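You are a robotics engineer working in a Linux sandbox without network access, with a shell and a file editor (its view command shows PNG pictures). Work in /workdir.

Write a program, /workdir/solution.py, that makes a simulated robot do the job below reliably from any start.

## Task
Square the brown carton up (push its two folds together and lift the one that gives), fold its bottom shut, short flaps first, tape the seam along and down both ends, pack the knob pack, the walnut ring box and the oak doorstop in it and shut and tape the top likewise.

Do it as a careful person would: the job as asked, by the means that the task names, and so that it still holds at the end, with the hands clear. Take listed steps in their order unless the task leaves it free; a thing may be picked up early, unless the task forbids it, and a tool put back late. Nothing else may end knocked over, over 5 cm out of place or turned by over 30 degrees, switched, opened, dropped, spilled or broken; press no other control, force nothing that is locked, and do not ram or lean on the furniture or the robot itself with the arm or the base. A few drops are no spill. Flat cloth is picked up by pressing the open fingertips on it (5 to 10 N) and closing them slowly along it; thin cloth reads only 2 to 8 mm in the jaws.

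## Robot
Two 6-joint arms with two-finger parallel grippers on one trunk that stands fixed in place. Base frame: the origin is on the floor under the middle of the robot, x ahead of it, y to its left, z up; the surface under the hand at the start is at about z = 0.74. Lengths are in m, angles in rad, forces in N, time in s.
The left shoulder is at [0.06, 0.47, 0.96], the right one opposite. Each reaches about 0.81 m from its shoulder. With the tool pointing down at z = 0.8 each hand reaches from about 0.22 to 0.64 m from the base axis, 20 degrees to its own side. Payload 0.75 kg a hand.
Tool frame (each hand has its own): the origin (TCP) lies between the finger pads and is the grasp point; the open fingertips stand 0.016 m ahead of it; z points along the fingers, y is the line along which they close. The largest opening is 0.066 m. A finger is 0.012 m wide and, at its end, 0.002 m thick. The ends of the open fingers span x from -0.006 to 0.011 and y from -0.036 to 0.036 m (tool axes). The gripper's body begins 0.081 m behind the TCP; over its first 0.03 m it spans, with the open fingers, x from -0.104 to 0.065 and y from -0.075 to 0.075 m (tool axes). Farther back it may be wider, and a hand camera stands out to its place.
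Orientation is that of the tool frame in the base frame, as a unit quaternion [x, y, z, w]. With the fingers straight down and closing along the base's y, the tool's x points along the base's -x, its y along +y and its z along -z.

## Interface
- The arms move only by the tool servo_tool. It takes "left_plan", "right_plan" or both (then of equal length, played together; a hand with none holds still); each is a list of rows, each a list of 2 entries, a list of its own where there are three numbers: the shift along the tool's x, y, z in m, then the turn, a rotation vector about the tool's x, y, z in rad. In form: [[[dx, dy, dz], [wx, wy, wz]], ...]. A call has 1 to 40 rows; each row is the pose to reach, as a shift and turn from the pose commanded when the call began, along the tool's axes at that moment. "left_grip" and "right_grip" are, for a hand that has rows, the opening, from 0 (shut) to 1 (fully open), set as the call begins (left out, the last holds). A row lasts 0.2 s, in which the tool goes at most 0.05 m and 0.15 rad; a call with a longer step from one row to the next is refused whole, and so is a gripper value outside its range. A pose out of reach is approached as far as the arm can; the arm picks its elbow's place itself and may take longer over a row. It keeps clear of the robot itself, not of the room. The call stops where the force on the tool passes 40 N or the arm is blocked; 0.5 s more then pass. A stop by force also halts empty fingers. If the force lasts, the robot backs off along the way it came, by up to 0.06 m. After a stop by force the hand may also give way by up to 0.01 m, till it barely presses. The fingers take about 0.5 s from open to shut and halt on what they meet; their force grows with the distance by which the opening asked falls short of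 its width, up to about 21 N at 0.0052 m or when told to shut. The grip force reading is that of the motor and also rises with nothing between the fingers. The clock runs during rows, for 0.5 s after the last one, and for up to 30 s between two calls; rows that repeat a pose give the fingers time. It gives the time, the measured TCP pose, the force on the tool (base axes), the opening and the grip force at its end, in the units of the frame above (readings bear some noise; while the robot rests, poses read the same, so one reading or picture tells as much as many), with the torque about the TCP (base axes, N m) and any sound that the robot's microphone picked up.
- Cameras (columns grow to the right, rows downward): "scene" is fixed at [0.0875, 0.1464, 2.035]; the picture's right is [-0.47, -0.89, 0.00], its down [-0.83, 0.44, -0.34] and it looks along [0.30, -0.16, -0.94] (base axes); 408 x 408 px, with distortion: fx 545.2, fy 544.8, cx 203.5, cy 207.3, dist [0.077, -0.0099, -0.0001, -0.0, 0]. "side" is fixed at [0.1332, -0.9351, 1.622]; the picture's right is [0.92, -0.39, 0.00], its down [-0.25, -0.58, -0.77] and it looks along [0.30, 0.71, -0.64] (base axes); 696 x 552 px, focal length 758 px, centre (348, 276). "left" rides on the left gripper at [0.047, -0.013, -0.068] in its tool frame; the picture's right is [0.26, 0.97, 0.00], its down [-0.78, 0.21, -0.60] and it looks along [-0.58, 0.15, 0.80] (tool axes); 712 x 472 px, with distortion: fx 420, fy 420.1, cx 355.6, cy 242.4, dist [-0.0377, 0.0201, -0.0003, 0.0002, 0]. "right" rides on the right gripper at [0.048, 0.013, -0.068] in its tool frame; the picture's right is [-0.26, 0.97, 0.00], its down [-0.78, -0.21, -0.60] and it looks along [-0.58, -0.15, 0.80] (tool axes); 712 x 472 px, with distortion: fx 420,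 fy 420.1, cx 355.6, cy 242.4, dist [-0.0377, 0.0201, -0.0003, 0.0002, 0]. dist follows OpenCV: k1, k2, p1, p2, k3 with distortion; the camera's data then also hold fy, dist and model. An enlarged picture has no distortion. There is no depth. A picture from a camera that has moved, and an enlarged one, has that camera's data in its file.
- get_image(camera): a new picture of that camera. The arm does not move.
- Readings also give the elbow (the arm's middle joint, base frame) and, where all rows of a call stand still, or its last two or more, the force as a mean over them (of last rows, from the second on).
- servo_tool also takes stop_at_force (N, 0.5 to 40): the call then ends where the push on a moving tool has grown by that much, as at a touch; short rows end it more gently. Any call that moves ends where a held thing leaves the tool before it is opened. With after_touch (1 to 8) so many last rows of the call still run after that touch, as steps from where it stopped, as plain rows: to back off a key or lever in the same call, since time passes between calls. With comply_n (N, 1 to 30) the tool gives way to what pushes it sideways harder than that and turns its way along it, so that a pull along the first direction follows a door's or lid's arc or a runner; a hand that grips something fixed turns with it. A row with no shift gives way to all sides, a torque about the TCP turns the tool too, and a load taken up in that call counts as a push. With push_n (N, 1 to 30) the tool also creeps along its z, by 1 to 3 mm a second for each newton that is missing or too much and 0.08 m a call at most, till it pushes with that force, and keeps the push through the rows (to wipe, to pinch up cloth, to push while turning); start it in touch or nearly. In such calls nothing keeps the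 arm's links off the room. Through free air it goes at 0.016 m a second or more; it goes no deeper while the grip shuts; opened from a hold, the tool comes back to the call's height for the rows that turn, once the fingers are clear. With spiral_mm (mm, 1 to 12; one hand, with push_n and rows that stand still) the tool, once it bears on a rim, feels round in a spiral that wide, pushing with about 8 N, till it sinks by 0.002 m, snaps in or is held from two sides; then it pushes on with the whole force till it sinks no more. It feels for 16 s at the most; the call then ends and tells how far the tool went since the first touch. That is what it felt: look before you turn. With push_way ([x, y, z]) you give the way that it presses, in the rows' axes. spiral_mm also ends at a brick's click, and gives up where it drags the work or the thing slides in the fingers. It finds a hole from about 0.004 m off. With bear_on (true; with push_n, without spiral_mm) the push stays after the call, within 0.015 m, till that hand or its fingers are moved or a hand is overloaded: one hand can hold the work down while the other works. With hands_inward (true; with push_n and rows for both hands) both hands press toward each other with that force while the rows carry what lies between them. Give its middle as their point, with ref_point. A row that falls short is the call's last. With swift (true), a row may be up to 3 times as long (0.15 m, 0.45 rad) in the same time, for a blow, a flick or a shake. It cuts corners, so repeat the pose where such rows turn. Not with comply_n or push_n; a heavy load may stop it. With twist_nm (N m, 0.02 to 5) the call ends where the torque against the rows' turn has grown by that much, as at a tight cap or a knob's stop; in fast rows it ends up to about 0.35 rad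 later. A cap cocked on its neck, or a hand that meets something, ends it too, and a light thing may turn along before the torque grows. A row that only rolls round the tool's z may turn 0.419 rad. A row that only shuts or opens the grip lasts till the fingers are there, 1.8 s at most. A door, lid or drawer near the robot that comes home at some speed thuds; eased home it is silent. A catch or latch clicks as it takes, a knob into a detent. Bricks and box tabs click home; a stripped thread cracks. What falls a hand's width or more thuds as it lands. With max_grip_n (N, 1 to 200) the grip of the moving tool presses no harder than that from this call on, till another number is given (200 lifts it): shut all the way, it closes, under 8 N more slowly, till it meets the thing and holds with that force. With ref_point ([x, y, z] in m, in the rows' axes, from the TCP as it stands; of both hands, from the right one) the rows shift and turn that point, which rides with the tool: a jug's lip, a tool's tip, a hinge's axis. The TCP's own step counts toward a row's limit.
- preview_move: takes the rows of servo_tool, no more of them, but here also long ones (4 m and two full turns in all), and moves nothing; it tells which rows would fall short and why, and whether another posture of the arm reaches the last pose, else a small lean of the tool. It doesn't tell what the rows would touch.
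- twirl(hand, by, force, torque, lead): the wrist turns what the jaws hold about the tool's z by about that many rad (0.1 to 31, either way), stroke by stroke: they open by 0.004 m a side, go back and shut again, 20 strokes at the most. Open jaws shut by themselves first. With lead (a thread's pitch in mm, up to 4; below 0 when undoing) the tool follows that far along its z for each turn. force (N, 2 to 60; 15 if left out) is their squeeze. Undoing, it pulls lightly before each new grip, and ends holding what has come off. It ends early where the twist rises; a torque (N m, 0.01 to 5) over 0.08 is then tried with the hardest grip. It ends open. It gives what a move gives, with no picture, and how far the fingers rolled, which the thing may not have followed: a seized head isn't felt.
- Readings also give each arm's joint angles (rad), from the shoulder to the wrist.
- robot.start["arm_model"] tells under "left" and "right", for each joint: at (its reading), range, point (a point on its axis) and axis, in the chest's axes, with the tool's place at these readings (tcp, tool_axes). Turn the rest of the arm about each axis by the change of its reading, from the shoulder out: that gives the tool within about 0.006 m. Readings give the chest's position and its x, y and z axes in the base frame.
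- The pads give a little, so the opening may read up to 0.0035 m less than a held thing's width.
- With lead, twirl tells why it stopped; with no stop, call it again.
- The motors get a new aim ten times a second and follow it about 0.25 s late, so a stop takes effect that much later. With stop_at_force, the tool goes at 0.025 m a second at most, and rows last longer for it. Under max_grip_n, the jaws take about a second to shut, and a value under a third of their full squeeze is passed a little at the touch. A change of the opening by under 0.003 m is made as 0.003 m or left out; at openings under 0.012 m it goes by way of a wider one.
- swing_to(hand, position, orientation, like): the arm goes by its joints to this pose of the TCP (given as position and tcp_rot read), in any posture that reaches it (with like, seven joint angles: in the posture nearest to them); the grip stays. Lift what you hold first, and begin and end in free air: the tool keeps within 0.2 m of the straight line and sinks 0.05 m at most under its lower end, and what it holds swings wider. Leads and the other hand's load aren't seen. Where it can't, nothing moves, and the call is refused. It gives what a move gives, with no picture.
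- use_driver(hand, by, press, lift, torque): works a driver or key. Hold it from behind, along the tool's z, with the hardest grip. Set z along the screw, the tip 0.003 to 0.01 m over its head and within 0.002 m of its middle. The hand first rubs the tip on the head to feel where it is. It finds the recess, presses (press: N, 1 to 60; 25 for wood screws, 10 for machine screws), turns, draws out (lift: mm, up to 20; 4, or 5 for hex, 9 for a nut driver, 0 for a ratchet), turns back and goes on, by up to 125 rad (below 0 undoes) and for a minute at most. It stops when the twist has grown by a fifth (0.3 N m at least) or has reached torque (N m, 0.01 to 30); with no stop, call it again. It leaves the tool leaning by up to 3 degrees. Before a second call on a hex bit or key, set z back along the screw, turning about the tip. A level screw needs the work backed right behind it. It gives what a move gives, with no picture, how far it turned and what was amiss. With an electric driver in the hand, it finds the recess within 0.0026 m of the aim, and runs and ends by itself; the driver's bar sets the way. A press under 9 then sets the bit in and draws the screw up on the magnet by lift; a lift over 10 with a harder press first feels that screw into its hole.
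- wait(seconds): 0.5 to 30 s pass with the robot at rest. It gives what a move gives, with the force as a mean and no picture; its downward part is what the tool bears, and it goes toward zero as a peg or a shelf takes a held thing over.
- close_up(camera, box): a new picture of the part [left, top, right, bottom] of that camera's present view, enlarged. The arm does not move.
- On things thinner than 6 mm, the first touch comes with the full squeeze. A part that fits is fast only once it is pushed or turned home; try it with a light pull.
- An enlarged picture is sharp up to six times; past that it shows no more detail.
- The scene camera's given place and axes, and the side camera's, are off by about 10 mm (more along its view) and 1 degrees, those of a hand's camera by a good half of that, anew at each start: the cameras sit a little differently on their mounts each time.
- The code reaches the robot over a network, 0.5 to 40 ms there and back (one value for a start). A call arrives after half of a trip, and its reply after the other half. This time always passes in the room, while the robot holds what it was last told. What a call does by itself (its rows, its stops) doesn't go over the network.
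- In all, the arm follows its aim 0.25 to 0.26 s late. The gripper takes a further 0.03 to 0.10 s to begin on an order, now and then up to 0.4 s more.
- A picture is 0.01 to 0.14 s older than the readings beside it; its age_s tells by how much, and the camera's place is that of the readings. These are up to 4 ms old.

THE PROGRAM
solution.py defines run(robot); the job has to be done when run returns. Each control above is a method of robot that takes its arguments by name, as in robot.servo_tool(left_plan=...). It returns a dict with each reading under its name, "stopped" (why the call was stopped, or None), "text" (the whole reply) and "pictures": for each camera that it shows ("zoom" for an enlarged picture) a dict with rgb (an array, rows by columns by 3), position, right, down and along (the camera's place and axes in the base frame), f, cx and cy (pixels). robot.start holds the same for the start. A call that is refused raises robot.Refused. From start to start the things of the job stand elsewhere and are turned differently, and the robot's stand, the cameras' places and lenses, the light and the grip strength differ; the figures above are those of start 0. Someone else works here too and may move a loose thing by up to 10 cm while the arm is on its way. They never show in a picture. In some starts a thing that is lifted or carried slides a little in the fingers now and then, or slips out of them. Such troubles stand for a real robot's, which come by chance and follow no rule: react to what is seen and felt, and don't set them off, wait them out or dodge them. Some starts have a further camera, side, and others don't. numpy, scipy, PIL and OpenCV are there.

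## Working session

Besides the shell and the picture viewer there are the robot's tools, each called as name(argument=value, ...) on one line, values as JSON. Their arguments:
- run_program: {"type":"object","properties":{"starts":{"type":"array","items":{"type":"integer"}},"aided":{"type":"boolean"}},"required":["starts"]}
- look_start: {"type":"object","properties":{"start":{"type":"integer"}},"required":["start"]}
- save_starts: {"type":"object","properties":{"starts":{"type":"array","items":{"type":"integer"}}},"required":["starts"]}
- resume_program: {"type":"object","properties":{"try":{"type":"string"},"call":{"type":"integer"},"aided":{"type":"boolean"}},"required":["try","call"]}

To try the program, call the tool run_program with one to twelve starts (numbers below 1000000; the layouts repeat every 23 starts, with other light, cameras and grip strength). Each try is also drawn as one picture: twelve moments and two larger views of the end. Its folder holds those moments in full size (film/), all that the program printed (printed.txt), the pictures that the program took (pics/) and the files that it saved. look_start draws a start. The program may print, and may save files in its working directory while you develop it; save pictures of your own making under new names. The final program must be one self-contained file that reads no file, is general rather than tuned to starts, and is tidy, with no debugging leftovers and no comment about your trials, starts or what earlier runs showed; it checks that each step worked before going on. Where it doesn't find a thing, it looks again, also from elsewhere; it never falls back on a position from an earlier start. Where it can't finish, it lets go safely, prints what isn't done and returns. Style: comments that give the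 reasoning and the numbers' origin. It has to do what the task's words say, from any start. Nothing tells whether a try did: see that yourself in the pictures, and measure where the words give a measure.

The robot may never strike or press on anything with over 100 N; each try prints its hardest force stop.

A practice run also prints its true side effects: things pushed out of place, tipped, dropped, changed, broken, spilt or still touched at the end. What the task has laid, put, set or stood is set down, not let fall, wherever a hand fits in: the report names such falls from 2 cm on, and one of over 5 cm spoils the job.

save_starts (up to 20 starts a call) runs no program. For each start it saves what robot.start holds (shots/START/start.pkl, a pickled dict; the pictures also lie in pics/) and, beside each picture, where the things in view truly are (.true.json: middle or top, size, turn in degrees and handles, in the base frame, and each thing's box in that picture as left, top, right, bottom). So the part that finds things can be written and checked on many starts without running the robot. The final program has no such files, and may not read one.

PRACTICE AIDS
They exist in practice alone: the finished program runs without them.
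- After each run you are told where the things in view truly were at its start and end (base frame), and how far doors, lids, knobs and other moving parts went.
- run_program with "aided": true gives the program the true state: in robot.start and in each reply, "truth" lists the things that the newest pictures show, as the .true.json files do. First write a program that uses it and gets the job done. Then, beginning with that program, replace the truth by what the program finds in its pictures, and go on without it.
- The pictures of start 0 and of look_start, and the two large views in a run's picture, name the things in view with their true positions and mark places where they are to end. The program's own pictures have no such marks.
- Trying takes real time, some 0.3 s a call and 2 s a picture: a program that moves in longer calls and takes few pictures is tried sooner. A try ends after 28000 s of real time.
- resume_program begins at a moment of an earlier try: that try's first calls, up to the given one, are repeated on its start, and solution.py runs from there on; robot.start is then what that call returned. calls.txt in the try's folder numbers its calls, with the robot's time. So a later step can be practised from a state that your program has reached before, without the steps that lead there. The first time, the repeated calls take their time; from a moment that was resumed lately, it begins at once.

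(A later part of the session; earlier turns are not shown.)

```bash
cd /workdir; cat src/i_flaps.py src/j_tape.py src/k_pack.py; sed -n 28,36p src/b_view.py
```

```text
# ------------------------------------------------------------------------------------------- flaps

TAPE_YAW = -36      # with the seam at this slant, the right arm gets the tape gun round both ends


def on_flap(angle, radius, gap):
    """A point outside a flap that is folded by an angle: how far inward of its crease, and how far above."""
    return radius * sin(angle) - gap * cos(angle), radius * cos(angle) + gap * sin(angle)


class Folder(Turner):
    """Folds the upper flaps.

    The fingertips hardly slide on card, so they follow the flaps' arcs. At first they also draw toward the
    creases, which holds the carton down; else it would slide aside and let one flap fold before the other.
    """

    def fold_along(self, angles, hands, force):
        """Folds in small stages with the force that the creases take, so that the light carton is not pushed aside."""
        for before, angle in itertools.pairwise(angles):
            ahead = {arm: (hands(angle + 1)[arm] - pose)[:3, 3] for arm, pose in hands(angle).items()}
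            self.settle(together([hands(a) for a in np.linspace(before, angle, 4)]), within=0.004, step=0.008,
                        push={arm: force * way / norm(way) for arm, way in ahead.items()})
            self.debug(angle)
            if any((arm.goal - arm.pose)[:3, 3] @ way / norm(way) > 0.008 for arm, way in ahead.items()):
                raise Failed("the flaps jam")

    def fold_short_flaps(self):
        """Creases both short flaps far inward and holds them there, so that they stay about level by themselves.

        A flap springs back by a little less than half, and the long flaps pass over the short ones from 82 degrees on.
        """
        def tips(inward, up, lean=25):
            return {arm: self.carton.facing(-90) @ turn_z(90) @ shift(0, arm.side * (HALF_LENGTH - inward), self.rim + up)
                    @ arm.leaning(lean, 0) @ shift(x=-0.0035) for arm in self.arms}

        def hands(angle):
            inward, up = on_flap(angle, np.interp(angle, (0, 50), (0.056, 0.042)), 0.004)
            return tips(inward, up - BOARD, np.interp(angle, (100, 140), (25, 10)))

        def plan():
            self.turn_by_flap(on_table(*WORK, -90), slack=2.0)
            return together([tips(-0.05, 0.10), tips(-0.02, 0.053), hands(90), hands(155)])

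        self.close_in(self.carton, plan, grip=0.0)
        self.settle(tips(-0.02, 0.053), within=0.003)
        self.fold_along((0, 15, 35, 60, 85, 110, 135), hands, 3.5)
        self.move(together([hands(145), hands(155)]), step=0.008, push={arm: arm.force for arm in self.arms})
        self.debug(155)
        self.robot.wait(seconds=20)
        self.move(together([tips(0.03, -0.03, 15), tips(0.036, 0.05), tips(0, 0.10)]), step=0.012)
        before = self.carton.pose
        self.expect(before, self.rim, short=85)
        self.find_standing()
        self.debug("creased")
        if distance(before, self.carton.pose)[0] > 0.02:
            raise Failed("the carton slid aside as the short flaps were folded")

    def on_long_flap(self, arm, inward, up, lean=None):
        """A hand with its fingertips on its long flap; the shut right one faces the gap of the open left one.

        The right arm comes square to the seam, so it has to lean less, and the other way up, to stay within its wrist's range.
        """
        attitude = arm.leaning(lean or 45, 90) if arm is self.left else arm.leaning(28, -90)
        return (self.carton.facing(TAPE_YAW) @ shift(-0.01, arm.side * (HALF_WIDTH - inward), self.rim + up)
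                @ attitude @ shift(x=-0.0035))

    def fold_long_flaps(self):
        """Folds both long flaps; then the left hand reaches over the seam and holds both, which frees the right."""
        left, right, hand = self.left, self.right, self.on_long_flap

        def hands(angle, gap=0.005):
            return {arm: hand(arm, *on_flap(angle, np.interp(angle, (0, 45), (0.056, 0.046)), gap)) for arm in self.arms}

        def plan():
            (self.turn_by_walls if self.flaps[2] else self.turn_by_flap)(on_table(*WORK - 0.008, TAPE_YAW))
            return together([{arm: hand(arm, -0.06, 0.10) for arm in self.arms}, hands(0), hands(90)])

        self.close_in(self.carton, plan, grip={left: 1.0, right: 0.0})
        angles = (28, 45) if self.flaps[2] else (0, 12, 28, 45)
        self.settle(hands(angles[0], gap=0.027), within=0.003)
        self.fold_along(angles, hands, 5.5)
        self.flaps = self.flaps[:2] + (65, 65)      # from now on they are shut, or sprung back to about 50 degrees
        self.fold_along((45, 62, 78), hands, 5.5)
        self.move(hands(90), step=0.008, push={arm: (0, 0, -7) for arm in self.arms})
        self.carton.state[4:] = 90
        self.glance(self.carton)
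        self.debug("shut")
        self.settle({left: [hand(left, 0.05, 0.021, 55), hand(left, 0.082, 0.021, 58)]}, 0.006, LEVEL, step=0.008)
        self.press({left: hand(left, 0.082, 0.006, 58)}, 20, step=0.008)
        left.busy = True
        self.move({right: hand(right, 0.0, 0.10)})
        self.park(right)
        self.debug("held")
        if abs(left.pose[2, 3] - TABLE - self.rim - 0.006) > 0.007 or not self.glance(self.carton, glimpse=True):
            raise Failed("the long flaps do not lie flat")


# ------------------------------------------------------------------------------------------ taping

# The gun at work, in the carton's frame: nose down, with the tape trailing toward +x.
NOSE_DOWN = turn_y(90) @ turn_x(90)
# The handle is taken just behind the roll. The gun swivels in the pads there, and slides on by some millimetres.
GUN_PIVOT = shift(-0.046, -0.017, 0.028)
GUN_HANG = shift(-0.053, -0.018, 0.032) @ turn_y(-40) @ turn_z(180) @ DOWN @ shift(z=TIP)
# Seen edge on, the gun also shows its roller and the tape that runs to it.
GUN_IN_HAND = GUN_SHAPE + [np.vstack([cylinder(141, -50, 12.5, (5, 53)), block((79,), (43,), (5, 53))])]
READY = (140, 40, -55)      # off the far end; see gun_hand


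class Taper(Folder):
    """Tapes the seam with the gun in the right hand."""

    taped = False       # the gun has been all along the seam
    gun_home = None     # where the gun belongs while it is away from there

    def gun_arc(self, gun, first=(0, 0), last=(38, 0)):
        """The hand's way while the gun's nose stays on the table, between two pairs of gun's slope and hand's tilt.

        The wrist's roll has a gap of 12 degrees just about here; if need be the gun is taken and left that much askew.
        """
        def arc(stages, askew):
            return [gun @ shift(0.2 * (1 - cos(slope)), 0, 0.2 * sin(slope)) @ GUN_PIVOT @ turn_y(tilt)
                    @ turn_z(180 - askew) @ DOWN @ shift(z=0.008) for slope, tilt in stages]

        askew = next((askew for askew in (0, 3, -3, 6, -6, 9, -9, 12, -12) if self.right.posture_for(
            arc([(0, 0), (45, 10)], askew - 2.5) + arc([(45, 10), (0, 0)], askew + 2.5)) is not None), 0)
        return arc(np.linspace(first, last, 9), askew)

    def check_gun(self):
        if not 0.017 < self.right.width < 0.028:     # the handle is 24 mm thick
            raise Failed("the tape gun is not in the hand")

    def take_gun(self):
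        """Takes the gun so that it sits at about 38 degrees to the hand, at which the arm gets it round both ends.

        In a light grip it swivels under its own weight. Then it is gripped hard and stood steeply on its nose
        before it is lifted, so that it swivels no farther.
        """
        arm = self.right
        self.close_in(self.gun, lambda: {arm: [shift(0.03, 0, 0.16) @ self.gun_arc(self.gun.pose)[0]]}, by_hand=True, grip=0.75)
        swivel, steepen = self.gun_arc(self.gun.pose), self.gun_arc(self.gun.pose, (38, 0), (60, 22))
        hand = swivel[0]
        self.approach({arm: [shift(z=0.1) @ hand, *swivel]})
        self.settle({arm: shift(z=0.05) @ hand})
        self.settle({arm: hand}, step=0.012)
        self.stay([arm], grip=0.0, hold=8, max_grip_n=10)
        self.check_gun()
        if self.gun_home is None:
            self.gun_home = self.gun.pose
        self.held, self.gun.seen = GUN_HANG, False
        arm.load, arm.put_back = [place(inv(self.held), solid) for solid in GUN_IN_HAND], self.put_gun_back
        self.settle({arm: swivel}, step=0.02, within=0.005, hold=3)
        self.stay([arm], grip=0.0, hold=4, max_grip_n=200)
        steepen = swivel[-1:] + [pose for pose in steepen if norm(arm.wrist(pose)) < arm.REACH - 0.01]
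        self.move({arm: [*steepen, shift(-0.06, 0, 0.08) @ steepen[-1]]}, step=0.02)

    def put_gun_back(self):
        arm, arc = self.right, self.gun_arc(self.gun_home)[::-1]
        self.approach({arm: [shift(z=0.11) @ arc[0], *arc]}, grip=0.0, max_grip_n=200)
        self.settle({arm: shift(z=0.03) @ arc[0]}, within=0.004, axes=LEVEL)
        self.settle({arm: arc}, step=0.015, within=0.004)
        self.grip([arm], 0.05)
        arm.load, self.gun.seen = [], True
        self.gun.state[:] = *self.gun_home[:2, 3], yaw_of(self.gun_home)
        self.rise([arm], 0.16)
        self.debug("gun back")
        self.park(arm)

    def tidy_gun(self):
        """Leaves the gun where it was taken from, also if it has slipped out of the hand on the way."""
        if not self.right.load:
            self.find(self.gun)
            if not self.gun_is_home():
                self.take_gun()
        if self.right.load:
            self.put_gun_back()
        self.find(self.gun)
        if not self.gun_is_home():
            raise Failed("the tape gun does not lie where it was")
        self.gun_home = None

    def gun_is_home(self):
        return np.all(np.less(distance(self.gun.pose, self.gun_home), (0.025, 0.25)))

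    def gun_hand(self, x, z, lean):
        """The hand for the roller's middle at x and z (mm, from the middle of the rim) and the gun's lean toward -x.

        The gun leans less where the arm would not reach.
        """
        roller = self.carton.facing(TAPE_YAW) @ shift(x / 1000, 0, self.rim + z / 1000)
        hands = [roller @ turn_y(-share * lean) @ NOSE_DOWN @ shift(*-ROLLER) @ self.held for share in np.linspace(1, 0.75, 16)]
        return next((hand for hand in hands if norm(self.right.wrist(hand)) < self.right.REACH), hands[-1])

    def bring_gun(self):
        """Brings the gun to the far end and sees how it sits in the hand."""
        arm, stops = self.right, [(150, 70, 0), (125, -30, -62), (0, 15, 0), (-122, -18, 62)]
        self.approach({arm: [self.gun_hand(*stop) for stop in stops]})
        self.move({arm: self.gun_hand(*READY)}, hold=2)
        self.check_gun()
        views = [self.hand_view(arm), self.zoom(place(arm.pose @ inv(self.held), (0.03, 0, 0.029)), 0.4)]
        self.held, support = self.seat(arm, self.held, GUN_IN_HAND, reddish, views, swivels=range(-16, 33, 8))
        if support < 0.55:
            raise Failed("it cannot be seen how the tape gun sits in the hand")

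    def lay_tape(self):
        """Rolls the tape up the far end, along the seam and down the near end, in one strip.

        The tape takes from about 4 N on. Hand and grip give way, so the roller is sent some way into the card:
        it touches the ends at x = 111 and the top at z = 16. It would catch under the rim if it were pressed
        round the corners, so it is lifted there; the tape bridges such a short way.
        """
        arm, frame = self.right, self.carton.facing(TAPE_YAW)[:3, :3].T
        roller = place(inv(self.held), ROLLER)

        def roll(*stops, along="xyz", settle=False):
            stops = np.vstack([np.linspace(a, b, 5)[1:] for a, b in itertools.pairwise([last[:], *stops])])
            last[:] = stops[-1]
            path, axes = {arm: [self.gun_hand(*stop) for stop in stops]}, frame[["xyz".index(a) for a in along]]
            if settle:
                self.settle(path, 0.003, axes, roller, step=0.01, turn=0.06)
            else:
                self.move(path, step=0.008, turn=0.06)
                self.learn([arm], axes, roller)
            self.debug("roll", last)
            self.check_gun()

        last = list(READY)
        roll((135, 5, -62), settle=True)
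        roll((125, -30, -62), settle=True)
        roll((88, -30, -62), (88, -12, -62), along="y")
        roll((112, 24, -50), settle=True)
        self.glance(self.carton, glimpse=True)      # it may have given way, and then the roller would miss the rim
        roll((85, 26, -35), settle=True)
        roll((85, -5, -30), (50, -5, -15), along="xy")

        # The tape now holds the flaps. The left hand makes way and presses the carton down beside the seam.
        hand = partial(self.on_long_flap, self.left)
        self.settle({self.left: hand(0.082, 0.031, 58)}, 0.008, np.eye(3)[2:], step=0.01)
        self.move({self.left: hand(0.02, 0.031, 50)}, step=0.01)
        self.press({self.left: hand(0.02, 0.006, 50)}, 20, step=0.008)

        roll((-20, -5, 0), along="xy")
        roll((-88, -5, 25), along="xy")
        roll((-100, 24, 45), settle=True)
        roll((-122, 10, 58), settle=True)
        roll((-122, -18, 64), settle=True)
        roll((-75, -18, 64), (-75, -45, 64), along="y")
        # The roll would meet the rim before the blade meets the card, but the tape parts as the gun is drawn away.
        roll((-135, -40, 55), (-160, -20, 45), along="y")
        roll((-160, 70, 20), (-60, 110, 0), along="y")

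    def end_views(self):
        """Each hand looks at the end of the carton that is on its side, the right one from as far round as it reaches."""
        ends = {self.left: turn_z(180) @ shift(0.1), self.right: shift(0.1) @ turn_z(-30)}
        self.approach({arm: [self.carton.facing(TAPE_YAW) @ end @ shift(0.06, 0, self.rim + 0.04) @ turn_y(35)
                             @ turn_z(180) @ DOWN] for arm, end in ends.items()}, grip=1.0, hold=2)
        views = [self.hand_view(arm) for arm in self.arms]
        self.park()
        return views

    def check_tape(self):
        """Looks at the seam from above and at each end from a hand. Taped card is redder than the card beside it."""
        def redder(view, points):
            """By how much, on the paler of the two sides of the seam."""
            def tone(*offsets):
                pixels = view.project(place(pose, np.array(points)[:, None] + np.outer(offsets, (0, 1, 0))))
                return np.median(sample(view.red, pixels), axis=1)

            return np.min([tone(*side * np.r_[0.008, 0.012, 0.016]) - tone(*side * np.r_[0.034, 0.04, 0.046])
                           for side in (1, -1)], axis=0)

        self.find_standing()
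        pose, above = self.carton.facing(TAPE_YAW), self.close_view(self.carton, self.carton.state)
        near, far = self.end_views()
        # The tape measures 0.1 to 0.25 and bare card under 0.02; where the tape glares, another view shows it.
        seam = [(x, 0, self.rim + 0.002) for x in np.linspace(-0.084, 0.084, 15)]
        along = np.mean(np.max([redder(view, seam) for view in (above, near, far)], axis=0) > 0.04)
        down = [0.005 * np.sum(redder(view, [(x, 0, self.rim - depth) for depth in np.arange(0.0075, 0.07, 0.005)]) > 0.07)
                + 0.005 for view, x in ((near, -0.0985), (far, 0.0985))]
        self.debug("tape", along, down, (above, near, far))
        if along < 0.85 or min(down) < 0.03:
            raise Failed("the tape does not run all along the seam and down both ends")

    def shut(self):
        """Shuts and tapes the upper side. After trouble it goes on from where it had got to."""
        if not self.flaps[2]:
            self.fold_short_flaps()
        if not self.taped:
            if self.gun_home is not None:
                self.find(self.gun)
            self.fold_long_flaps()
            self.take_gun()
            self.bring_gun()
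            self.lay_tape()
            self.taped, self.left.busy = True, False
            self.rise([self.left], 0.08)
            self.park(self.left)
        self.tidy_gun()
        self.taped = False
        self.check_tape()
        self.flaps = (90,) * 4


# ----------------------------------------------------------------------------------------- packing

# Where the fingertips let each item go along the seam, how the hand leans for that, and how high the item then is.
# The finger rail just fits between the short flaps, so the hand leans to reach toward the ends.
STOWAGE = {"knob pack": (0.048, 20, 0.018), "oak doorstop": (-0.048, -20, 0.018), "walnut ring box": (-0.003, 0, 0.008)}
FLOOR = 0.008


class Packer(Taper):
    """Lays the items side by side across the upright carton."""

    def stow_path(self, arm, item, grip):
        """The hand's poses from over the carton down to where it lets go.

        The item goes in at the middle. Lower down it moves close to the far long wall, which makes room for the
        hand's camera on the near side and brings the hand's bulky side clear of the far flap.
        """
        along, lean, high = STOWAGE[item.name]
        nominal = turn_y(-PACK_TILT) @ DOWN
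        grip = turn_z(90 * round(yaw_of(nominal @ inv(grip)) / 90)) @ grip
        off_centre = grip[0, 3]

        def hand(share, across, up):
            tip = (share * along, -arm.side * across, FLOOR + grip[2, 3] + up)
            return self.carton.facing(0) @ shift(*tip) @ turn_y(-share * lean) @ turn_z(-90 * arm.side) @ nominal

        aside = min(0.048, off_centre + 0.060 - np.vstack(item.shape())[:, 0].max())
        return [hand(0, off_centre - 0.03, 0.20), hand(0, off_centre, 0.175), hand(0, off_centre, 0.135),
                hand(0, aside, 0.085), hand(1, aside, 0.06), hand(1, aside, high)]

    def pack(self, item):
        def ways():
            return self.ways(item, item.pose, self.in_the_way_of(item), leans=())

        def choose():
            self.rearrange(lambda other: other is item and not any(ways()), [])
            return next(ways()), None

        self.turn_by_flap(PACKING_PLACE, slack=1.25)
        arm, grip, _ = self.pick(item, choose)
        arm.busy = True
        self.close_in(self.carton, lambda: {arm: self.stow_path(arm, item, grip)})
        path = self.stow_path(arm, item, self.check_hold(arm, item, grip))
        self.settle({arm: path[1]})
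        for pose in path[2:]:
            self.settle({arm: pose}, step=0.01, turn=0.08, within=0.003)
            self.debug("stow")
        if arm.width < item.width - 0.007:
            raise Failed(f"the {item.name} is no longer in the hand")
        self.grip([arm], item.width + 0.01)
        arm.load, arm.busy = [], False
        self.items.remove(item)
        self.move({arm: path[-2::-1]}, step=0.015)
        self.debug("packed")
        self.park(arm)
        ground = sample(tones, pixels)[self.shows(pixels)]
        ground = ground if len(ground) > 50 else tones[::8, ::8].reshape(-1, 3)
        ground = ground[ground[:, 0] > np.percentile(ground[:, 0], 85) - 0.5]
        apart = np.abs(ground[:, 1] - (np.percentile(ground[:, 1], 25) if tint is None else tint[0]))
        ground = np.median(ground[apart <= apart.min() + 0.06], axis=0)
        self.tint = ground[1:] if tint is None else tint
        self.light, self.warm, self.red = (tones - np.float32([ground[0], *self.tint])).transpose(2, 0, 1)

    def project(self, points, pose=None):
```

```bash
cd /workdir; cat dev/harness.py dev/full.py dev/dry.py dev/lay.py dev/ld.py dev/ed.py dev/build.sh dev/lg.sh
```

```text
# ================= development harness (not part of the final program) =================
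import pickle, os, time, traceback
np.set_printoptions(precision=4, suppress=True, linewidth=200)
import sys,types
def _reg():
    m=types.ModuleType(__name__); m.__dict__.update(globals()); sys.modules[__name__]=m
class Spy:
    def __init__(s,r,n=0): s.r=r; s.n=n; s.start=r.start; s.Refused=r.Refused; s.last=r.start; s.T={}; s.note(r.start); s.g=None
    def note(s,r):
        s.last=r
        for t in r.get('truth',[]): s.T[t['name']]=dict(t,n=s.n)
    def __getattr__(s,name):
        def f(**k):
            r=getattr(s.r,name)(**k); s.n+=1; _trace(s,name,k,r); s.note(r)
            if r.get('stopped'): print(s.n,'STOP',r['stopped'][:110])
            if r.get('sound'): print(s.n,'SOUND',r['sound'])
            return r
        return f
    def car(s,tag=''):
        T={t['name'].replace('brown carton','').strip():t for t in s.last.get('truth',[]) if 'brown carton' in t['name']}
        c=T.get(''); w=T.get('left wall') or T.get('right wall') or {}
        print(s.n,tag,':',*((*np.int32(np.round(np.array(c['centre'])*1e3)),int(c['yaw']),c['tilt']) if c else ()),'W',w.get('now'),' '.join(''.join(x[0] for x in n.split()[:2])+f"{t['now']:.0f}" for n,t in sorted(T.items(),key=lambda a:a[0].split()[1:]+[a[0]]) if 'flap' in n and abs(t['now'])>2),end='')
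def dump(obj,f):
    _reg(); r=obj.robot; obj.robot=None
    try: pickle.dump(obj,open(f,'wb'))
    finally: obj.robot=r
def load(f,robot=None):
    _reg(); o=pickle.load(open(f,'rb')); o.robot=robot; return o
_play=Mover.play
def _dplay(s,postures,**k):
    n0=s.robot.n
    try: _play(s,postures,**k)
    except Failed as e:
        print(s.robot.n,'PLAY',str(e)[:130])
        if 'row' in str(e) and 'force' not in str(e):
            for a,P in postures.items():
                P=np.array(P); i=np.argmin([distance(a.nominal(q),a.reading)[1]+5*distance(a.nominal(q),a.reading)[0] for q in P]); print('   ',a.name,i,len(P),'plan',P[i],'read',a.joints)
        raise
Mover.play=_dplay
QUIET=False
def _note(s,thing,views,state,support,in_sight):
    R=s.robot; n={'carton':'brown carton','tape gun':'red tape gun'}.get(thing.name,thing.name); t=R.T.get(n)
    if not(QUIET and support>=.8 and in_sight>=.35): print(R.n,'see',thing.name[:6],np.round(state[:2]*1e3).astype(int),np.round(state[2:]).astype(int),'%.2f %.2f'%(support,in_sight),'|',t and (t['centre'][:2],t['yaw']) if t and t['n']>=R.n-1 else '')
    for i,v in enumerate(views):
        im=np.uint8(np.clip(v.rgb,0,255)).copy()
        for q in thing.solids(state): cv2.polylines(im,[cv2.convexHull(np.int32(v.project(q)*16))],True,(0,255,0) if support>=.7 and in_sight>=.25 else (255,0,0),1,cv2.LINE_AA,4)
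        cv2.putText(im,f'{R.n} {support:.2f}',(4,22),0,0.8,(0,0,255),2); cv2.imwrite(f'see_{R.n:03d}_{i}.jpg',im[...,::-1])
Watcher.note=_note
def _dbg(s,*a):
    R=s.robot
    if isinstance(a[0],str) and a[0]=='seat':
        print(R.n,'hold',a[0][:4],np.r_[a[1][:3]*1e3,np.degrees(a[1][3:])].round().astype(int),'%.2f'%a[2],['%.3f'%h.width for h in s.arms]); return
    if R.aided: R.get_image(camera="scene")
    R.car(' '.join(str(np.round(x).astype(int) if isinstance(x,list) else x) for x in a if isinstance(x,(str,int,float)) or isinstance(x,list) and len(x)==3))
    for h in s.arms: print(' |',h.name[0],*((h.goal-h.pose)[:3,3]*1e3).round().astype(int),'w%.0f'%(h.width*1e3),end='')
    print()
Job.debug=_dbg
def begin(robot,res=None):
    R=Spy(robot,res[1] if res else 0); R.aided='truth' in robot.start
    R.g=load(f'/workdir/runs/{res[0]}/at_{res[1]}.pkl',R) if res else Job(R)
    return R.g
def mark(g,tag):
    print('==',tag,g.robot.n); dump(g,f'at_{g.robot.n}.pkl')
SHOT=[0]
def shot(g,tag,point=None,size=0.4,side=True,hand=None):
    """debug pictures: scene zoom and side zoom about a point"""
    R=g.robot; point=np.array(point if point is not None else (*g.carton.state[:2],0.84)); ims=[]
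    ims.append(g.zoom(point,size).rgb)
    if side and 'side' in R.start['pictures']:
        v=View(R.start['pictures']['side'],np.eye(4)); h=size/2/v.pixel_size(point); u,w=np.clip(v.project(point),h,v.size-h)
        ims.append(R.close_up(camera='side',box=[int(u-h),int(w-h),int(u+h),int(w+h)])['pictures']['zoom']['rgb'])
    if hand: ims.append(R.get_image(camera=hand)['pictures'][hand]['rgb'])
    for i,im in enumerate(ims):
        im=np.uint8(np.clip(im,0,255)).copy(); cv2.putText(im,f'{R.n} {tag}',(4,26),0,0.9,(255,0,0),2); cv2.imwrite(f'shot_{R.n:03d}_{i}.jpg',im[...,::-1])
def guarded(f):
    def run(robot):
        try: f(robot)
        except Exception:
            t=traceback.format_exc().splitlines(); print('\n'.join([l.strip()[20:] for l in t if l.strip().startswith('File')][-5:]+t[-1:]))
        robot.close_up(camera='scene',box=[0,0,20,20])
    return run
TRACE=[False]
_play2=Mover.play
def _tplay(s,postures,**k):
    try: _play2(s,postures,**k)
    finally:
        if TRACE[0]:
            L=s.robot.last
            print(s.robot.n,*[f"{h.name[0]} {(h.pose[:3,3]*1e3).round().astype(int)} c{((h.command-h.reading)[:3,3]*1e3).round().astype(int)} F{np.round(L[h.name+'_wrist_force']).astype(int)}".replace('  ',' ').replace('[ ','[') for h in postures])
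Mover.play=_tplay
_dbg0=Job.debug
def _dbg2(s,*a):
    if isinstance(a[0],str) and a[0]=='tape':
        print(s.robot.n,'tape %.2f'%a[1],np.round(np.array(a[2])*1e3))
        for i,v in enumerate(a[3]): cv2.imwrite(f'tape_{s.robot.n:04d}_{i}.jpg',np.uint8(np.clip(v.rgb,0,255))[...,::-1])
    elif VERB[0] or (isinstance(a[0],str) and a[0] in KEY): _dbg0(s,*a)
VERB=[True]; KEY=set()
Job.debug=_dbg2
def flow(g,first=0,last=99,tries=4):
    steps=[("cal",g.calibrate),("survey",g.survey),("square",g.square_up),("stand",g.stand_up),("bottom",g.shut),("over",g.turn_over)]+[(n,partial(lambda n:g.pack(next(i for i in g.items if n in i.name)),n)) for n in("knob","doorstop","ring")]+[("top",g.shut)]
    for name,step in steps[first:last]:
        if not any(g.succeeds(step) for _ in range(tries)): print('NOT DONE',name); return
        mark(g,name)
import builtins
def print(*a,**k):
    with open('log.txt','a') as f: builtins.print(*a,**k,file=f)
_succ=Job.succeeds
def _dsucc(s,step,*a):
    def wrapped(*a):
        try: step(*a)
        except Exception as e:
            t=traceback.extract_tb(e.__traceback__); print(s.robot.n,'FAIL','>'.join(f.name for f in t[1:] if f.name[0] not in '_<' and f.name not in('play','move','stay'))[:110],':',str(e)[:100])
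            try: shot(s,'fail',size=0.6,side=False)
            except Exception: pass
            raise
    return _succ(s,wrapped,*a)
Job.succeeds=_dsucc
_lg=Job.let_go
def _dlg(s):
    try: _lg(s)
    except Exception as e:
        print(s.robot.n,'FAIL let_go','>'.join(f.name for f in traceback.extract_tb(e.__traceback__)[1:] if f.name[0] not in '_<')[:80],str(e)[:100]); raise
Job.let_go=_dlg
def _trace(s,name,k,r):
    g=getattr(s,'g',None)
    with open('trace.txt','a') as f:
        fr=[x.name for x in traceback.extract_stack()[::-1] if x.name not in('play','move','stay','_dplay','_tplay','f','_trace','<dictcomp>','<genexpr>')][:2]
        o=[str(s.n),name[:5],'<'.join(fr)]
        if g and name=='servo_tool':
            for h in g.arms:
                if h.name+'_plan' in k:
                    j=np.delete(r[h.name+'_joint angles'],2); p=h.actual(j)[:3,3]
                    o.append(f"{h.name[0]} {(p*1e3).round().astype(int)} c{((place(h.command@shift(z=-TIP)@motion(*k[h.name+'_plan'][-1]),(0,0,TIP))-h.nominal(j)[:3,3])*1e3).round().astype(int)} F{np.round(r[h.name+'_wrist_force']).astype(int)} w{r[h.name+'_grip_width']*1e3:.0f}")
        for t in r.get('truth',[]):
            if t['name'] in('brown carton','knob pack','walnut ring box','oak doorstop','red tape gun'):
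                old=s.T.get(t['name']); c=np.array(t['centre'])
                if old is None or norm(c-old['centre'])>0.008: o.append(f"[{t['name'].split()[-1]} {(c*1e3).round().astype(int)} {t['yaw']:.0f} t{t.get('tilt',0):.0f}]")
        builtins.print(' '.join(' '.join(o).split()).replace('[ ','['),file=f)
@guarded
def run(robot):
    global QUIET; QUIET=False
    flow(begin(robot),tries=3)
from lay import *
import traceback, inspect
from scipy.spatial import ConvexHull
import os; EDGE=float(os.environ.get("EDGE",.008))
Arm.give=lambda s,j,f:0.0
Mover.press=lambda s,p,f,within=0,**o:s.move(p,**o)
def cloud(s):
    s=s if len(s)<20 else s[::3]
    return np.vstack([a+(b-a)*t for a,b in itertools.combinations(s,2) for t in (0,.25,.5,.75,1)])
def depth(solid,pts):
    lo,hi=solid.min(0),solid.max(0); pts=pts[np.all((pts>lo)&(pts<hi),1)]
    if not len(pts): return 0
    e=ConvexHull(solid).equations; return max(0,(-(pts@e[:,:3].T+e[:,3]).max(1)).max())
def where():
    return '>'.join([f.function for f in inspect.stack(0)[::-1] if f.filename.endswith('lib.py') and f.function not in('play','move','stay','succeeds','<genexpr>','<lambda>','plan','settle','seal','shut','square_up','<listcomp>','<dictcomp>')][-3:])
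class Dry(Job):
    def play(s,postures,grip=None,hold=1,**o):
        s.calls+=1; w=where()
        for arm,path in postures.items():
            if grip is not None: arm.width=(grip[arm] if isinstance(grip,dict) else grip)*FULL_OPEN
            for q in path[::-2]:
                P=arm.actual(q); H=hand_at(P,arm.width)[:4]+[place(P,f) for f in fingers(arm.width)+whole_fingers(arm.width,45)]; L=[place(P,l) for l in arm.load]; pts=np.vstack(H+L)
                body=np.vstack(H[:4]+L)
                s.worst('table',w,TABLE+0.002-np.vstack(H[:4]+(L if 'roll' in w or 'bring' in w else []))[:,2].min())
                s.worst('platform',w,np.minimum(0.2-pts[:,0],0.836-pts[:,2]).max())
                s.worst('stand',w,np.minimum(pts[:,0]-s.stand-np.minimum(0.45*(pts[:,2]-TABLE),0.03),1.02-pts[:,2]).max())
                for t in (s.gun,*s.items,s.carton):
                    if not t.seen or pts[:,2].min()>t.top: continue
                    own=t is s.carton or (t is s.gun and 'gun' in w) or (t is s.cur and ('pick' in w or 'set_down' in w))
                    if t is s.carton and ('pack' in w or 'lay_tape' in w): continue
                    C=np.vstack([cloud(x) for x in t.solids()])
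                    s.worst(t.name[:6],w,max(depth(h,C) for h in (H[:4] if own and t is not s.carton else H[:4]+L if own else H+L)))
            arm.joints=path[-1].copy(); arm.reading=arm.command=arm.nominal(path[-1])
        A,B=(hand_at(a.pose,a.width)[:4]+[place(a.pose,l) for l in a.load] for a in s.arms)
        if norm(s.left.pose[:3,3]-s.right.pose[:3,3])<0.35:
            C=np.vstack([cloud(b) for b in B]); s.worst('hands',w,max(depth((a[:,None]+block(*[(-6,6)]*3)).reshape(-1,3),C) for a in A))
    def worst(s,k,w,d):
        if d>0.002: s.hits[k,w]=max(s.hits.get((k,w),0),d)
    def bend_over(s,arm,end):
        before, after = (arm.parked((end[3], np.copysign(0.5, j[4]), end[5])) for j in (arm.posture, end))
        s.swing({arm:before}); arm.joints=arm.posture=after; arm.reading=arm.command=arm.nominal(after)
    def grip(s,arms,width):
        Job.grip(s,arms,width); w=inspect.stack(0)[1].function
        if width==0:
            for a in arms: a.width={'pick':s.cur and s.cur.width-.001,'take_gun':.022}.get(w,.003)
    def pick(s,item,choose): s.cur=item; s.log.append(item.name[0]); return Job.pick(s,item,choose)
    def set_down(s,arm,item,grip,spot): s.cur=item; return Job.set_down(s,arm,item,grip,spot)
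    def match(s,t,v,st,glimpse=False): t.seen=True; return True
    def find(s,t):
        t.seen=True
        if t is s.carton and s.moved is not None and inspect.stack(0)[1].function in('square','find_standing') and s.calls>s.moved+8:
            s.moved=s.calls; t.state[:3]+=s.rng.normal(0,(.003,.003,1.2))+((0,s.rng.uniform(0,.025),0) if len(t.state)==4 else 0)
    def find_flat(s): pass
    def zoom(s,*a): pass
    def hand_view(s,a): pass
    def close_view(s,*a): pass
    def stay(s,arms,max_grip_n=None,**o):
        Job.stay(s,arms,**o)
        if max_grip_n: s.right.width=.022
    def seat(s,arm,grip,shape,field,views,swivels=(0,)):
        if len(swivels)>1: grip=grip@inv(motion((0,0,0),(0,np.radians(s.rng.uniform(-8,6)),0)))
        arm.load=[place(inv(grip),x) for x in shape]; return grip,1
    def check_tape(s): s.find_standing(); s.end_views()
    def succeeds(s,step,*a):
        def f(*a):
            try: step(*a)
            except Failed as e:
                if sum('!' in l for l in s.log)<3: s.log.append('\n    !'+'>'.join(f.name for f in traceback.extract_tb(e.__traceback__)[1:] if f.name not in('move','settle','<dictcomp>','plan','follow'))[-60:]+': '+str(e)[:60]+' ')
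                raise
        return Job.succeeds(s,f,*a)
lib.print=lambda *a:None
def setup(n,seed):
    g=layout(n,Dry); g.log=[]; g.hits={}; g.calls=0; g.cur=None; g.moved=0; g.rng=r=np.random.default_rng(seed*100+n); P=Plan.points()
    g.robot.Refused=KeyError; g.robot.wait=lambda **k:None
    g.stand=(g.leaf[0]-.085) if g.leaf is not None else 1
    for a in g.arms: a.errors=r.normal(0,1,9)*g.ARM_SPREAD*0.8; a.rebase()
    far=max(.615,np.vstack(g.others(None))[:,0].max()+.025); g.left.far=g.right.far=far
    if seed:
        it=(g.items+[g.carton,g.gun])[r.integers(5)]; s0=it.state.copy()
        for _ in range(100):
            it.state=s0+np.r_[r.uniform(-.07,.07,2),r.uniform(-20,20)]; c=np.vstack(it.solids())
            if not (Plan.covered(it.solids())&Plan.covered(g.others(it),1,.01)).any() and c[:,0].min()>.26 and c[:,0].max()<far-.02 and c[:,1].max()<LEFT[n] and c[:,1].min()>LEFT[n]-.8: g.log.append('(%s %s)'%(it.name[:4],np.round(it.state-s0,2))); break
        else: it.state=s0
    g.table=(P[...,0]>.282)&(P[...,0]<far-.009)&(P[...,1]<LEFT[n]-EDGE)&(P[...,1]>LEFT[n]-.8)&(P[...,1]>g.gun.state[1])
    g.park(); g.hits={}
    return g
def simulate(a):
    n,seed,last=a; t=time.time(); g=setup(n,seed)
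    for name,step in list(g.steps())[2:last]:
        if not any(g.succeeds(step) for _ in range(2)): g.log.append('NOT DONE '+name); break
        g.log.append('|')
    print(n,seed,'%.0fs'%(time.time()-t),''.join(g.log),*['\n    x %s %s %.0f'%(*k,d*1e3) for k,d in g.hits.items() if not(k[0]=='carton' and 'fold_short' in k[1] or k[0]=='stand' and ('lay_tape' in k[1] or 'bring' in k[1]) or k==('platform','stand_up') and d<.013 or k==('table','turn_over') and d<.008)],flush=True)
if __name__=='__main__':
    seeds=eval(sys.argv[1]); last=int(sys.argv[2]); ns=list(map(int,sys.argv[3:])) or range(23)
    from multiprocessing import Pool
    Pool(2).map(simulate,[(n,s,last) for s in seeds for n in ns],1)
from fake import *
LEFT=[.244,.256,.30,.265,.241,.24,.15,.256,.145,.21,.187,.24,.20,.256,.25,.24,.145,.16,.316,.277,.196,.166,.286]
def layout(n,cls=Job):
    g=cls(FakeRobot(n)); T=things(n)
    def st(t): c=t.get('centre',t.get('top')); return np.array([c[0],c[1],t['yaw']],float)
    for it in g.items: it.state=st(T[it.name]); it.seen=True
    g.gun.state=st(T['red tape gun']) if 'red tape gun' in T else np.array([.46,LEFT[n]-.70,12.]); g.gun.seen=True
    c=st(T['brown carton']) if 'brown carton' in T else np.array([.473,-.233,-128.])
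    c[:2]+=0.064*np.array([cos(c[2]),sin(c[2])]); g.carton.state=c; g.carton.seen=True
    g.leaf=st(T['carton leaflet']) if 'carton leaflet' in T else None
    return g
if __name__=='__main__':
  for n in range(23):
    g=layout(n)
    print(n,[round(np.vstack(t.solids())[:,0].max(),3) for t in (g.carton,*g.items)],round(place(g.gun.pose,ROLLER)[0]+.0125,3),g.leaf is not None and round(g.leaf[0]-.085,3), g.leaf is not None and things(n)['carton leaflet']['size'])
import sys,pickle,glob,time; sys.path.insert(0,'/workdir/dev')
import lib; from lib import *
sys.modules['<run_path>']=lib
np.set_printoptions(precision=3, suppress=True, linewidth=200)
def load(p): return pickle.load(open(sorted(glob.glob('/workdir/runs/'+p))[-1],'rb'))
def tile(ims,cols,w):
    ims=[cv2.resize(np.uint8(np.clip(i,0,255)),(w,int(w*ims[0].shape[0]/ims[0].shape[1])),interpolation=cv2.INTER_AREA) for i in ims]
    ims+=[ims[0]*0]*(-len(ims)%cols)
    cv2.imwrite('/workdir/dev/m.png',np.vstack([np.hstack(ims[i:i+cols]) for i in range(0,len(ims),cols)])[...,::-1])
def draw(view,solids,found=(),k=1,col=(0,255,0),im=None):
    im=cv2.resize(view.rgb,None,fx=k,fy=k,interpolation=cv2.INTER_CUBIC).clip(0,255).astype(np.uint8) if im is None else im
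    for s in solids: cv2.polylines(im,[cv2.convexHull(np.int32(((view.project(s)+.5)*k-.5)*16))],True,col,1,cv2.LINE_AA,4)
    for p in found: cv2.circle(im,tuple(np.int32((p+.5)*k)),1,(255,0,0),-1)
    return im
import json
def picture(path):
    path=sorted(glob.glob('/workdir/runs/'+path))[-1]
    d=json.load(open(path[:-4]+'.json')); d['rgb']=cv2.imread(path)[...,::-1]; return d
def campose(p):
    P=shift(*p['position']); P[:3,:3]=Rotation.from_matrix(np.column_stack([p['right'],p['down'],p['along']])).as_matrix(); return P
def recon(g,arm,run,pic,start):
    """sets the arm to where it was when its hand picture was taken; returns the view"""
    S=pickle.load(open(f'/workdir/shots/{start}/start.pkl','rb')); a0=Arm(arm.name,S)
    mount=inv(a0.reading)@campose(S['pictures'][arm.name]); p=picture(f'{run}/pics/{pic}_{arm.name}.png')
    arm.reading=campose(p)@inv(mount); sol=a0.solutions(arm.reading)
    arm.joints=min(sol,key=lambda q:np.abs(q[3])+10*np.any((q<a0.limits[:,0]-.03)|(q>a0.limits[:,1]+.03)))
    class R: get_image=staticmethod(lambda camera:{'pictures':{camera:p}})
    g.robot=R; return g.hand_view(arm)
def sub(f,a,b):
    f='/workdir/src/'+f; s=open(f).read(); assert s.count(a)==1,(f,a,s.count(a)); open(f,'w').write(s.replace(a,b))
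def between(f,a,b,new):
    f='/workdir/src/'+f; s=open(f).read(); assert s.count(a)==1,(f,a,s.count(a)); i=s.index(a); j=s.index(b,i) if b else len(s); open(f,'w').write(s[:i]+new+s[j:])
#!/bin/bash
# build.sh [exp.py]: solution.py = src + harness + experiment; without arguments the final program
cd /workdir
cat src/*.py > dev/lib.py
if [ $# -gt 0 ]; then cat src/*.py dev/harness.py "$@" > solution.py; else cat src/*.py > solution.py; fi
python3 -m py_compile solution.py
#!/bin/bash
# lg.sh n [pattern]: key lines of the logs of the last n runs
cd /workdir/runs; for d in $(ls | sort -n | tail -${1:-1}); do echo "## $d $(grep '^==' $d/log.txt | tr -d '=' | tr '\n' ' ')"; grep -E "${2:-FAIL|STOP|SOUND|NOT DONE|tape |Error|line }" $d/log.txt | cut -c1-150 | head -${3:-14}; done
```

```bash
cd /workdir; grep -h "see tape" runs/09[12]_start*/log.txt | awk '{print}' | cut -c1-110 | head -70; cat dev/t3.py; cat dev/t2.py
```

```text
53 see tape g [ 428 -385] [-56] 0.55 0.69 | ([0.425, -0.424], 10.0)
55 see tape g [ 418 -402] [-29] 0.43 0.84 | ([0.425, -0.424], 10.0)
57 see tape g [ 647 -210] [-38] 0.20 0.83 | ([0.425, -0.424], 10.0)
62 see tape g [ 419 -427] [9] 0.90 0.99 | ([0.425, -0.424], 10.0)
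381 see tape g [ 420 -427] [9] 0.90 0.48 | ([0.425, -0.424], 10.0)
453 see tape g [ 427 -420] [11] 0.81 0.51 | ([0.434, -0.418], 13.0)
1384 see tape g [ 428 -421] [12] 0.87 0.55 | 
1472 see tape g [ 431 -415] [14] 0.82 0.56 | ([0.438, -0.413], 15.0)
1473 see tape g [ 431 -414] [14] 0.85 0.57 | ([0.438, -0.413], 15.0)
59 see tape g [ 419 -369] [4] 0.89 1.00 | ([0.423, -0.367], 3.0)
395 see tape g [ 418 -368] [4] 0.92 0.50 | ([0.423, -0.367], 3.0)
467 see tape g [ 424 -371] [4] 0.94 1.00 | ([0.427, -0.368], 4.0)
850 see tape g [ 422 -369] [4] 0.92 0.53 | 
923 see tape g [ 433 -366] [4] 0.94 1.00 | ([0.436, -0.363], 4.0)
57 see tape g [ 422 -448] [18] 0.93 1.00 | 
315 see tape g [ 420 -448] [18] 0.93 0.50 | ([0.414, -0.452], 17.0)
393 see tape g [ 428 -446] [18] 0.93 1.00 | ([0.42, -0.449], 17.0)
717 see tape g [ 426 -445] [18] 0.94 0.50 | 
796 see tape g [ 442 -448] [17] 0.93 1.00 | ([0.434, -0.451], 16.0)
840 see tape g [ 440 -447] [17] 0.92 0.54 | 
918 see tape g [ 434 -443] [13] 0.93 1.00 | ([0.426, -0.446], 12.0)
961 see tape g [ 432 -442] [13] 0.94 0.53 | 
56 see tape g [ 468 -424] [5] 0.82 0.91 | 
336 see tape g [ 464 -420] [6] 0.96 0.56 | ([0.467, -0.42], 6.0)
352 see tape g [ 457 -426] [9] 0.83 0.86 | ([0.456, -0.422], 9.0)
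383 see tape g [ 453 -422] [9] 0.96 0.59 | ([0.456, -0.422], 9.0)
453 see tape g [ 471 -416] [11] 0.87 0.90 | ([0.471, -0.412], 12.0)
732 see tape g [ 468 -412] [12] 0.95 0.58 | 
805 see tape g [ 473 -408] [14] 0.86 0.91 | ([0.472, -0.404], 15.0)
60 see tape g [ 420 -413] [10] 0.87 0.96 | 
355 see tape g [ 419 -413] [10] 0.91 0.52 | ([0.424, -0.414], 10.0)
370 see tape g [ 413 -412] [11] 0.91 0.94 | ([0.417, -0.412], 11.0)
415 see tape g [ 411 -411] [11] 0.95 0.56 | ([0.417, -0.412], 11.0)
494 see tape g [ 430 -409] [15] 0.65 0.94 | ([0.435, -0.412], 20.0)
496 see tape g [ 432 -411] [20] 0.93 0.89 | ([0.435, -0.412], 20.0)
539 see tape g [ 429 -411] [20] 0.91 0.57 | ([0.435, -0.412], 20.0)
611 see tape g [ 425 -405] [16] 0.91 0.95 | ([0.428, -0.406], 16.0)
907 see tape g [ 422 -405] [16] 0.95 0.55 | ([0.428, -0.406], 16.0)
977 see tape g [ 431 -401] [16] 0.92 0.97 | ([0.434, -0.401], 16.0)
50 see tape g [ 415 -546] [16] 0.84 1.00 | ([0.415, -0.544], 15.0)
88 see tape g [ 457 -498] [5] 0.89 1.00 | ([0.457, -0.492], 5.0)
454 see tape g [ 455 -494] [5] 0.94 0.53 | ([0.457, -0.492], 5.0)
526 see tape g [ 456 -494] [5] 0.89 1.00 | ([0.456, -0.49], 5.0)
57 see tape g [ 422 -448] [18] 0.92 1.00 | 
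317 see tape g [ 421 -448] [18] 0.92 0.50 | ([0.414, -0.452], 17.0)
387 see tape g [ 437 -443] [18] 0.93 1.00 | ([0.429, -0.446], 17.0)
431 see tape g [ 435 -442] [18] 0.93 0.50 | ([0.429, -0.446], 17.0)
446 see tape g [ 429 -443] [18] 0.93 1.00 | ([0.42, -0.446], 17.0)
483 see tape g [ 427 -442] [18] 0.93 0.53 | 
549 see tape g [ 443 -441] [19] 0.95 1.00 | ([0.434, -0.444], 18.0)
854 see tape g [ 441 -440] [19] 0.94 0.51 | 
925 see tape g [ 446 -437] [19] 0.95 1.00 | ([0.438, -0.44], 18.0)
50 see tape g [ 415 -545] [15] 0.87 1.00 | ([0.415, -0.544], 15.0)
399 see tape g [ 416 -544] [15] 0.92 0.53 | ([0.415, -0.544], 15.0)
477 see tape g [ 425 -540] [15] 0.87 1.00 | ([0.425, -0.539], 15.0)
531 see tape g [ 426 -540] [15] 0.95 0.54 | ([0.425, -0.539], 15.0)
607 see tape g [ 425 -538] [15] 0.88 1.00 | ([0.425, -0.537], 15.0)
646 see tape g [ 426 -538] [15] 0.92 0.54 | ([0.425, -0.537], 15.0)
716 see tape g [ 427 -537] [15] 0.87 1.00 | ([0.427, -0.535], 14.0)
1000 see tape g [ 428 -536] [15] 0.92 0.54 | ([0.427, -0.535], 14.0)
1073 see tape g [ 431 -534] [14] 0.88 1.00 | ([0.431, -0.533], 14.0)
1121 see tape g [ 432 -533] [14] 0.92 0.54 | 
1194 see tape g [ 431 -532] [14] 0.89 1.00 | ([0.432, -0.531], 14.0)
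52 see tape g [ 435 -509] [11] 0.79 1.00 | 
343 see tape g [ 436 -508] [11] 0.94 0.52 | ([0.434, -0.511], 10.0)
413 see tape g [ 439 -509] [11] 0.78 1.00 | ([0.436, -0.508], 10.0)
465 see tape g [ 437 -505] [11] 0.93 0.54 | ([0.436, -0.508], 10.0)
540 see tape g [ 446 -506] [11] 0.78 1.00 | ([0.443, -0.504], 10.0)
595 see tape g [ 445 -501] [11] 0.91 0.54 | ([0.443, -0.504], 10.0)
668 see tape g [ 448 -503] [11] 0.78 1.00 | ([0.445, -0.501], 11.0)
from dry import *
g=setup(8,0); g.items=[]
for st in ((.379,-.011,-45),(.377,-.02,-46),(.36,-.04,-50),(.36,-.04,-60),(.33,-.0,-36),(.40,-.0,-36),(.40,-.08,-36),(.33,-.08,-25),(.30,.02,-40),(.45,-.05,-36)):
  for rim in (RIM_BOTTOM_UP,RIM_UPRIGHT):
    g.expect(on_table(*st),rim,85,65); g.moved=None
    try: g.turn_by_walls(on_table(*WORK-0.008,TAPE_YAW)); print(st,'ok')
    except Failed as e: print(st,rim,e)
from dry import *
ims=[]
def snap(g,zones,tag):
    im=np.zeros((*Plan.SHAPE,3),np.uint8); im[g.table]=90
    for z,c in zip(zones[::-1],[(60,60,140),(60,120,60),(140,60,60)][-len(zones):]): im[z]=im[z]//2+np.array(c,np.uint8)//2+20
    im=cv2.resize(im,None,fx=2,fy=2,interpolation=0)
    for t,c in zip((g.carton,g.gun,*g.items),[(200,160,90),(255,60,60),(120,160,255),(255,220,120),(200,120,200)]):
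        for s in t.solids(): cv2.polylines(im,[cv2.convexHull(np.int32((s[:,:2]-Plan.ORIGIN)/Plan.CELL*2))],True,c,1)
    im=np.ascontiguousarray(im.transpose(1,0,2)[::-1,::-1][50:290,70:590]); cv2.putText(im,tag,(2,14),0,.5,(255,255,255)); ims.append(im)
pm=Dry.plan_move
def spy(g,item,zones):
    snap(g,zones,item.name+' %d'%len(ims))
    if len(ims)>=int(sys.argv[2]): tile(ims,3,520); sys.exit()
    return pm(g,item,zones)
Dry.plan_move=spy
simulate((int(sys.argv[1]),0,99)); tile(ims,3,520)
```

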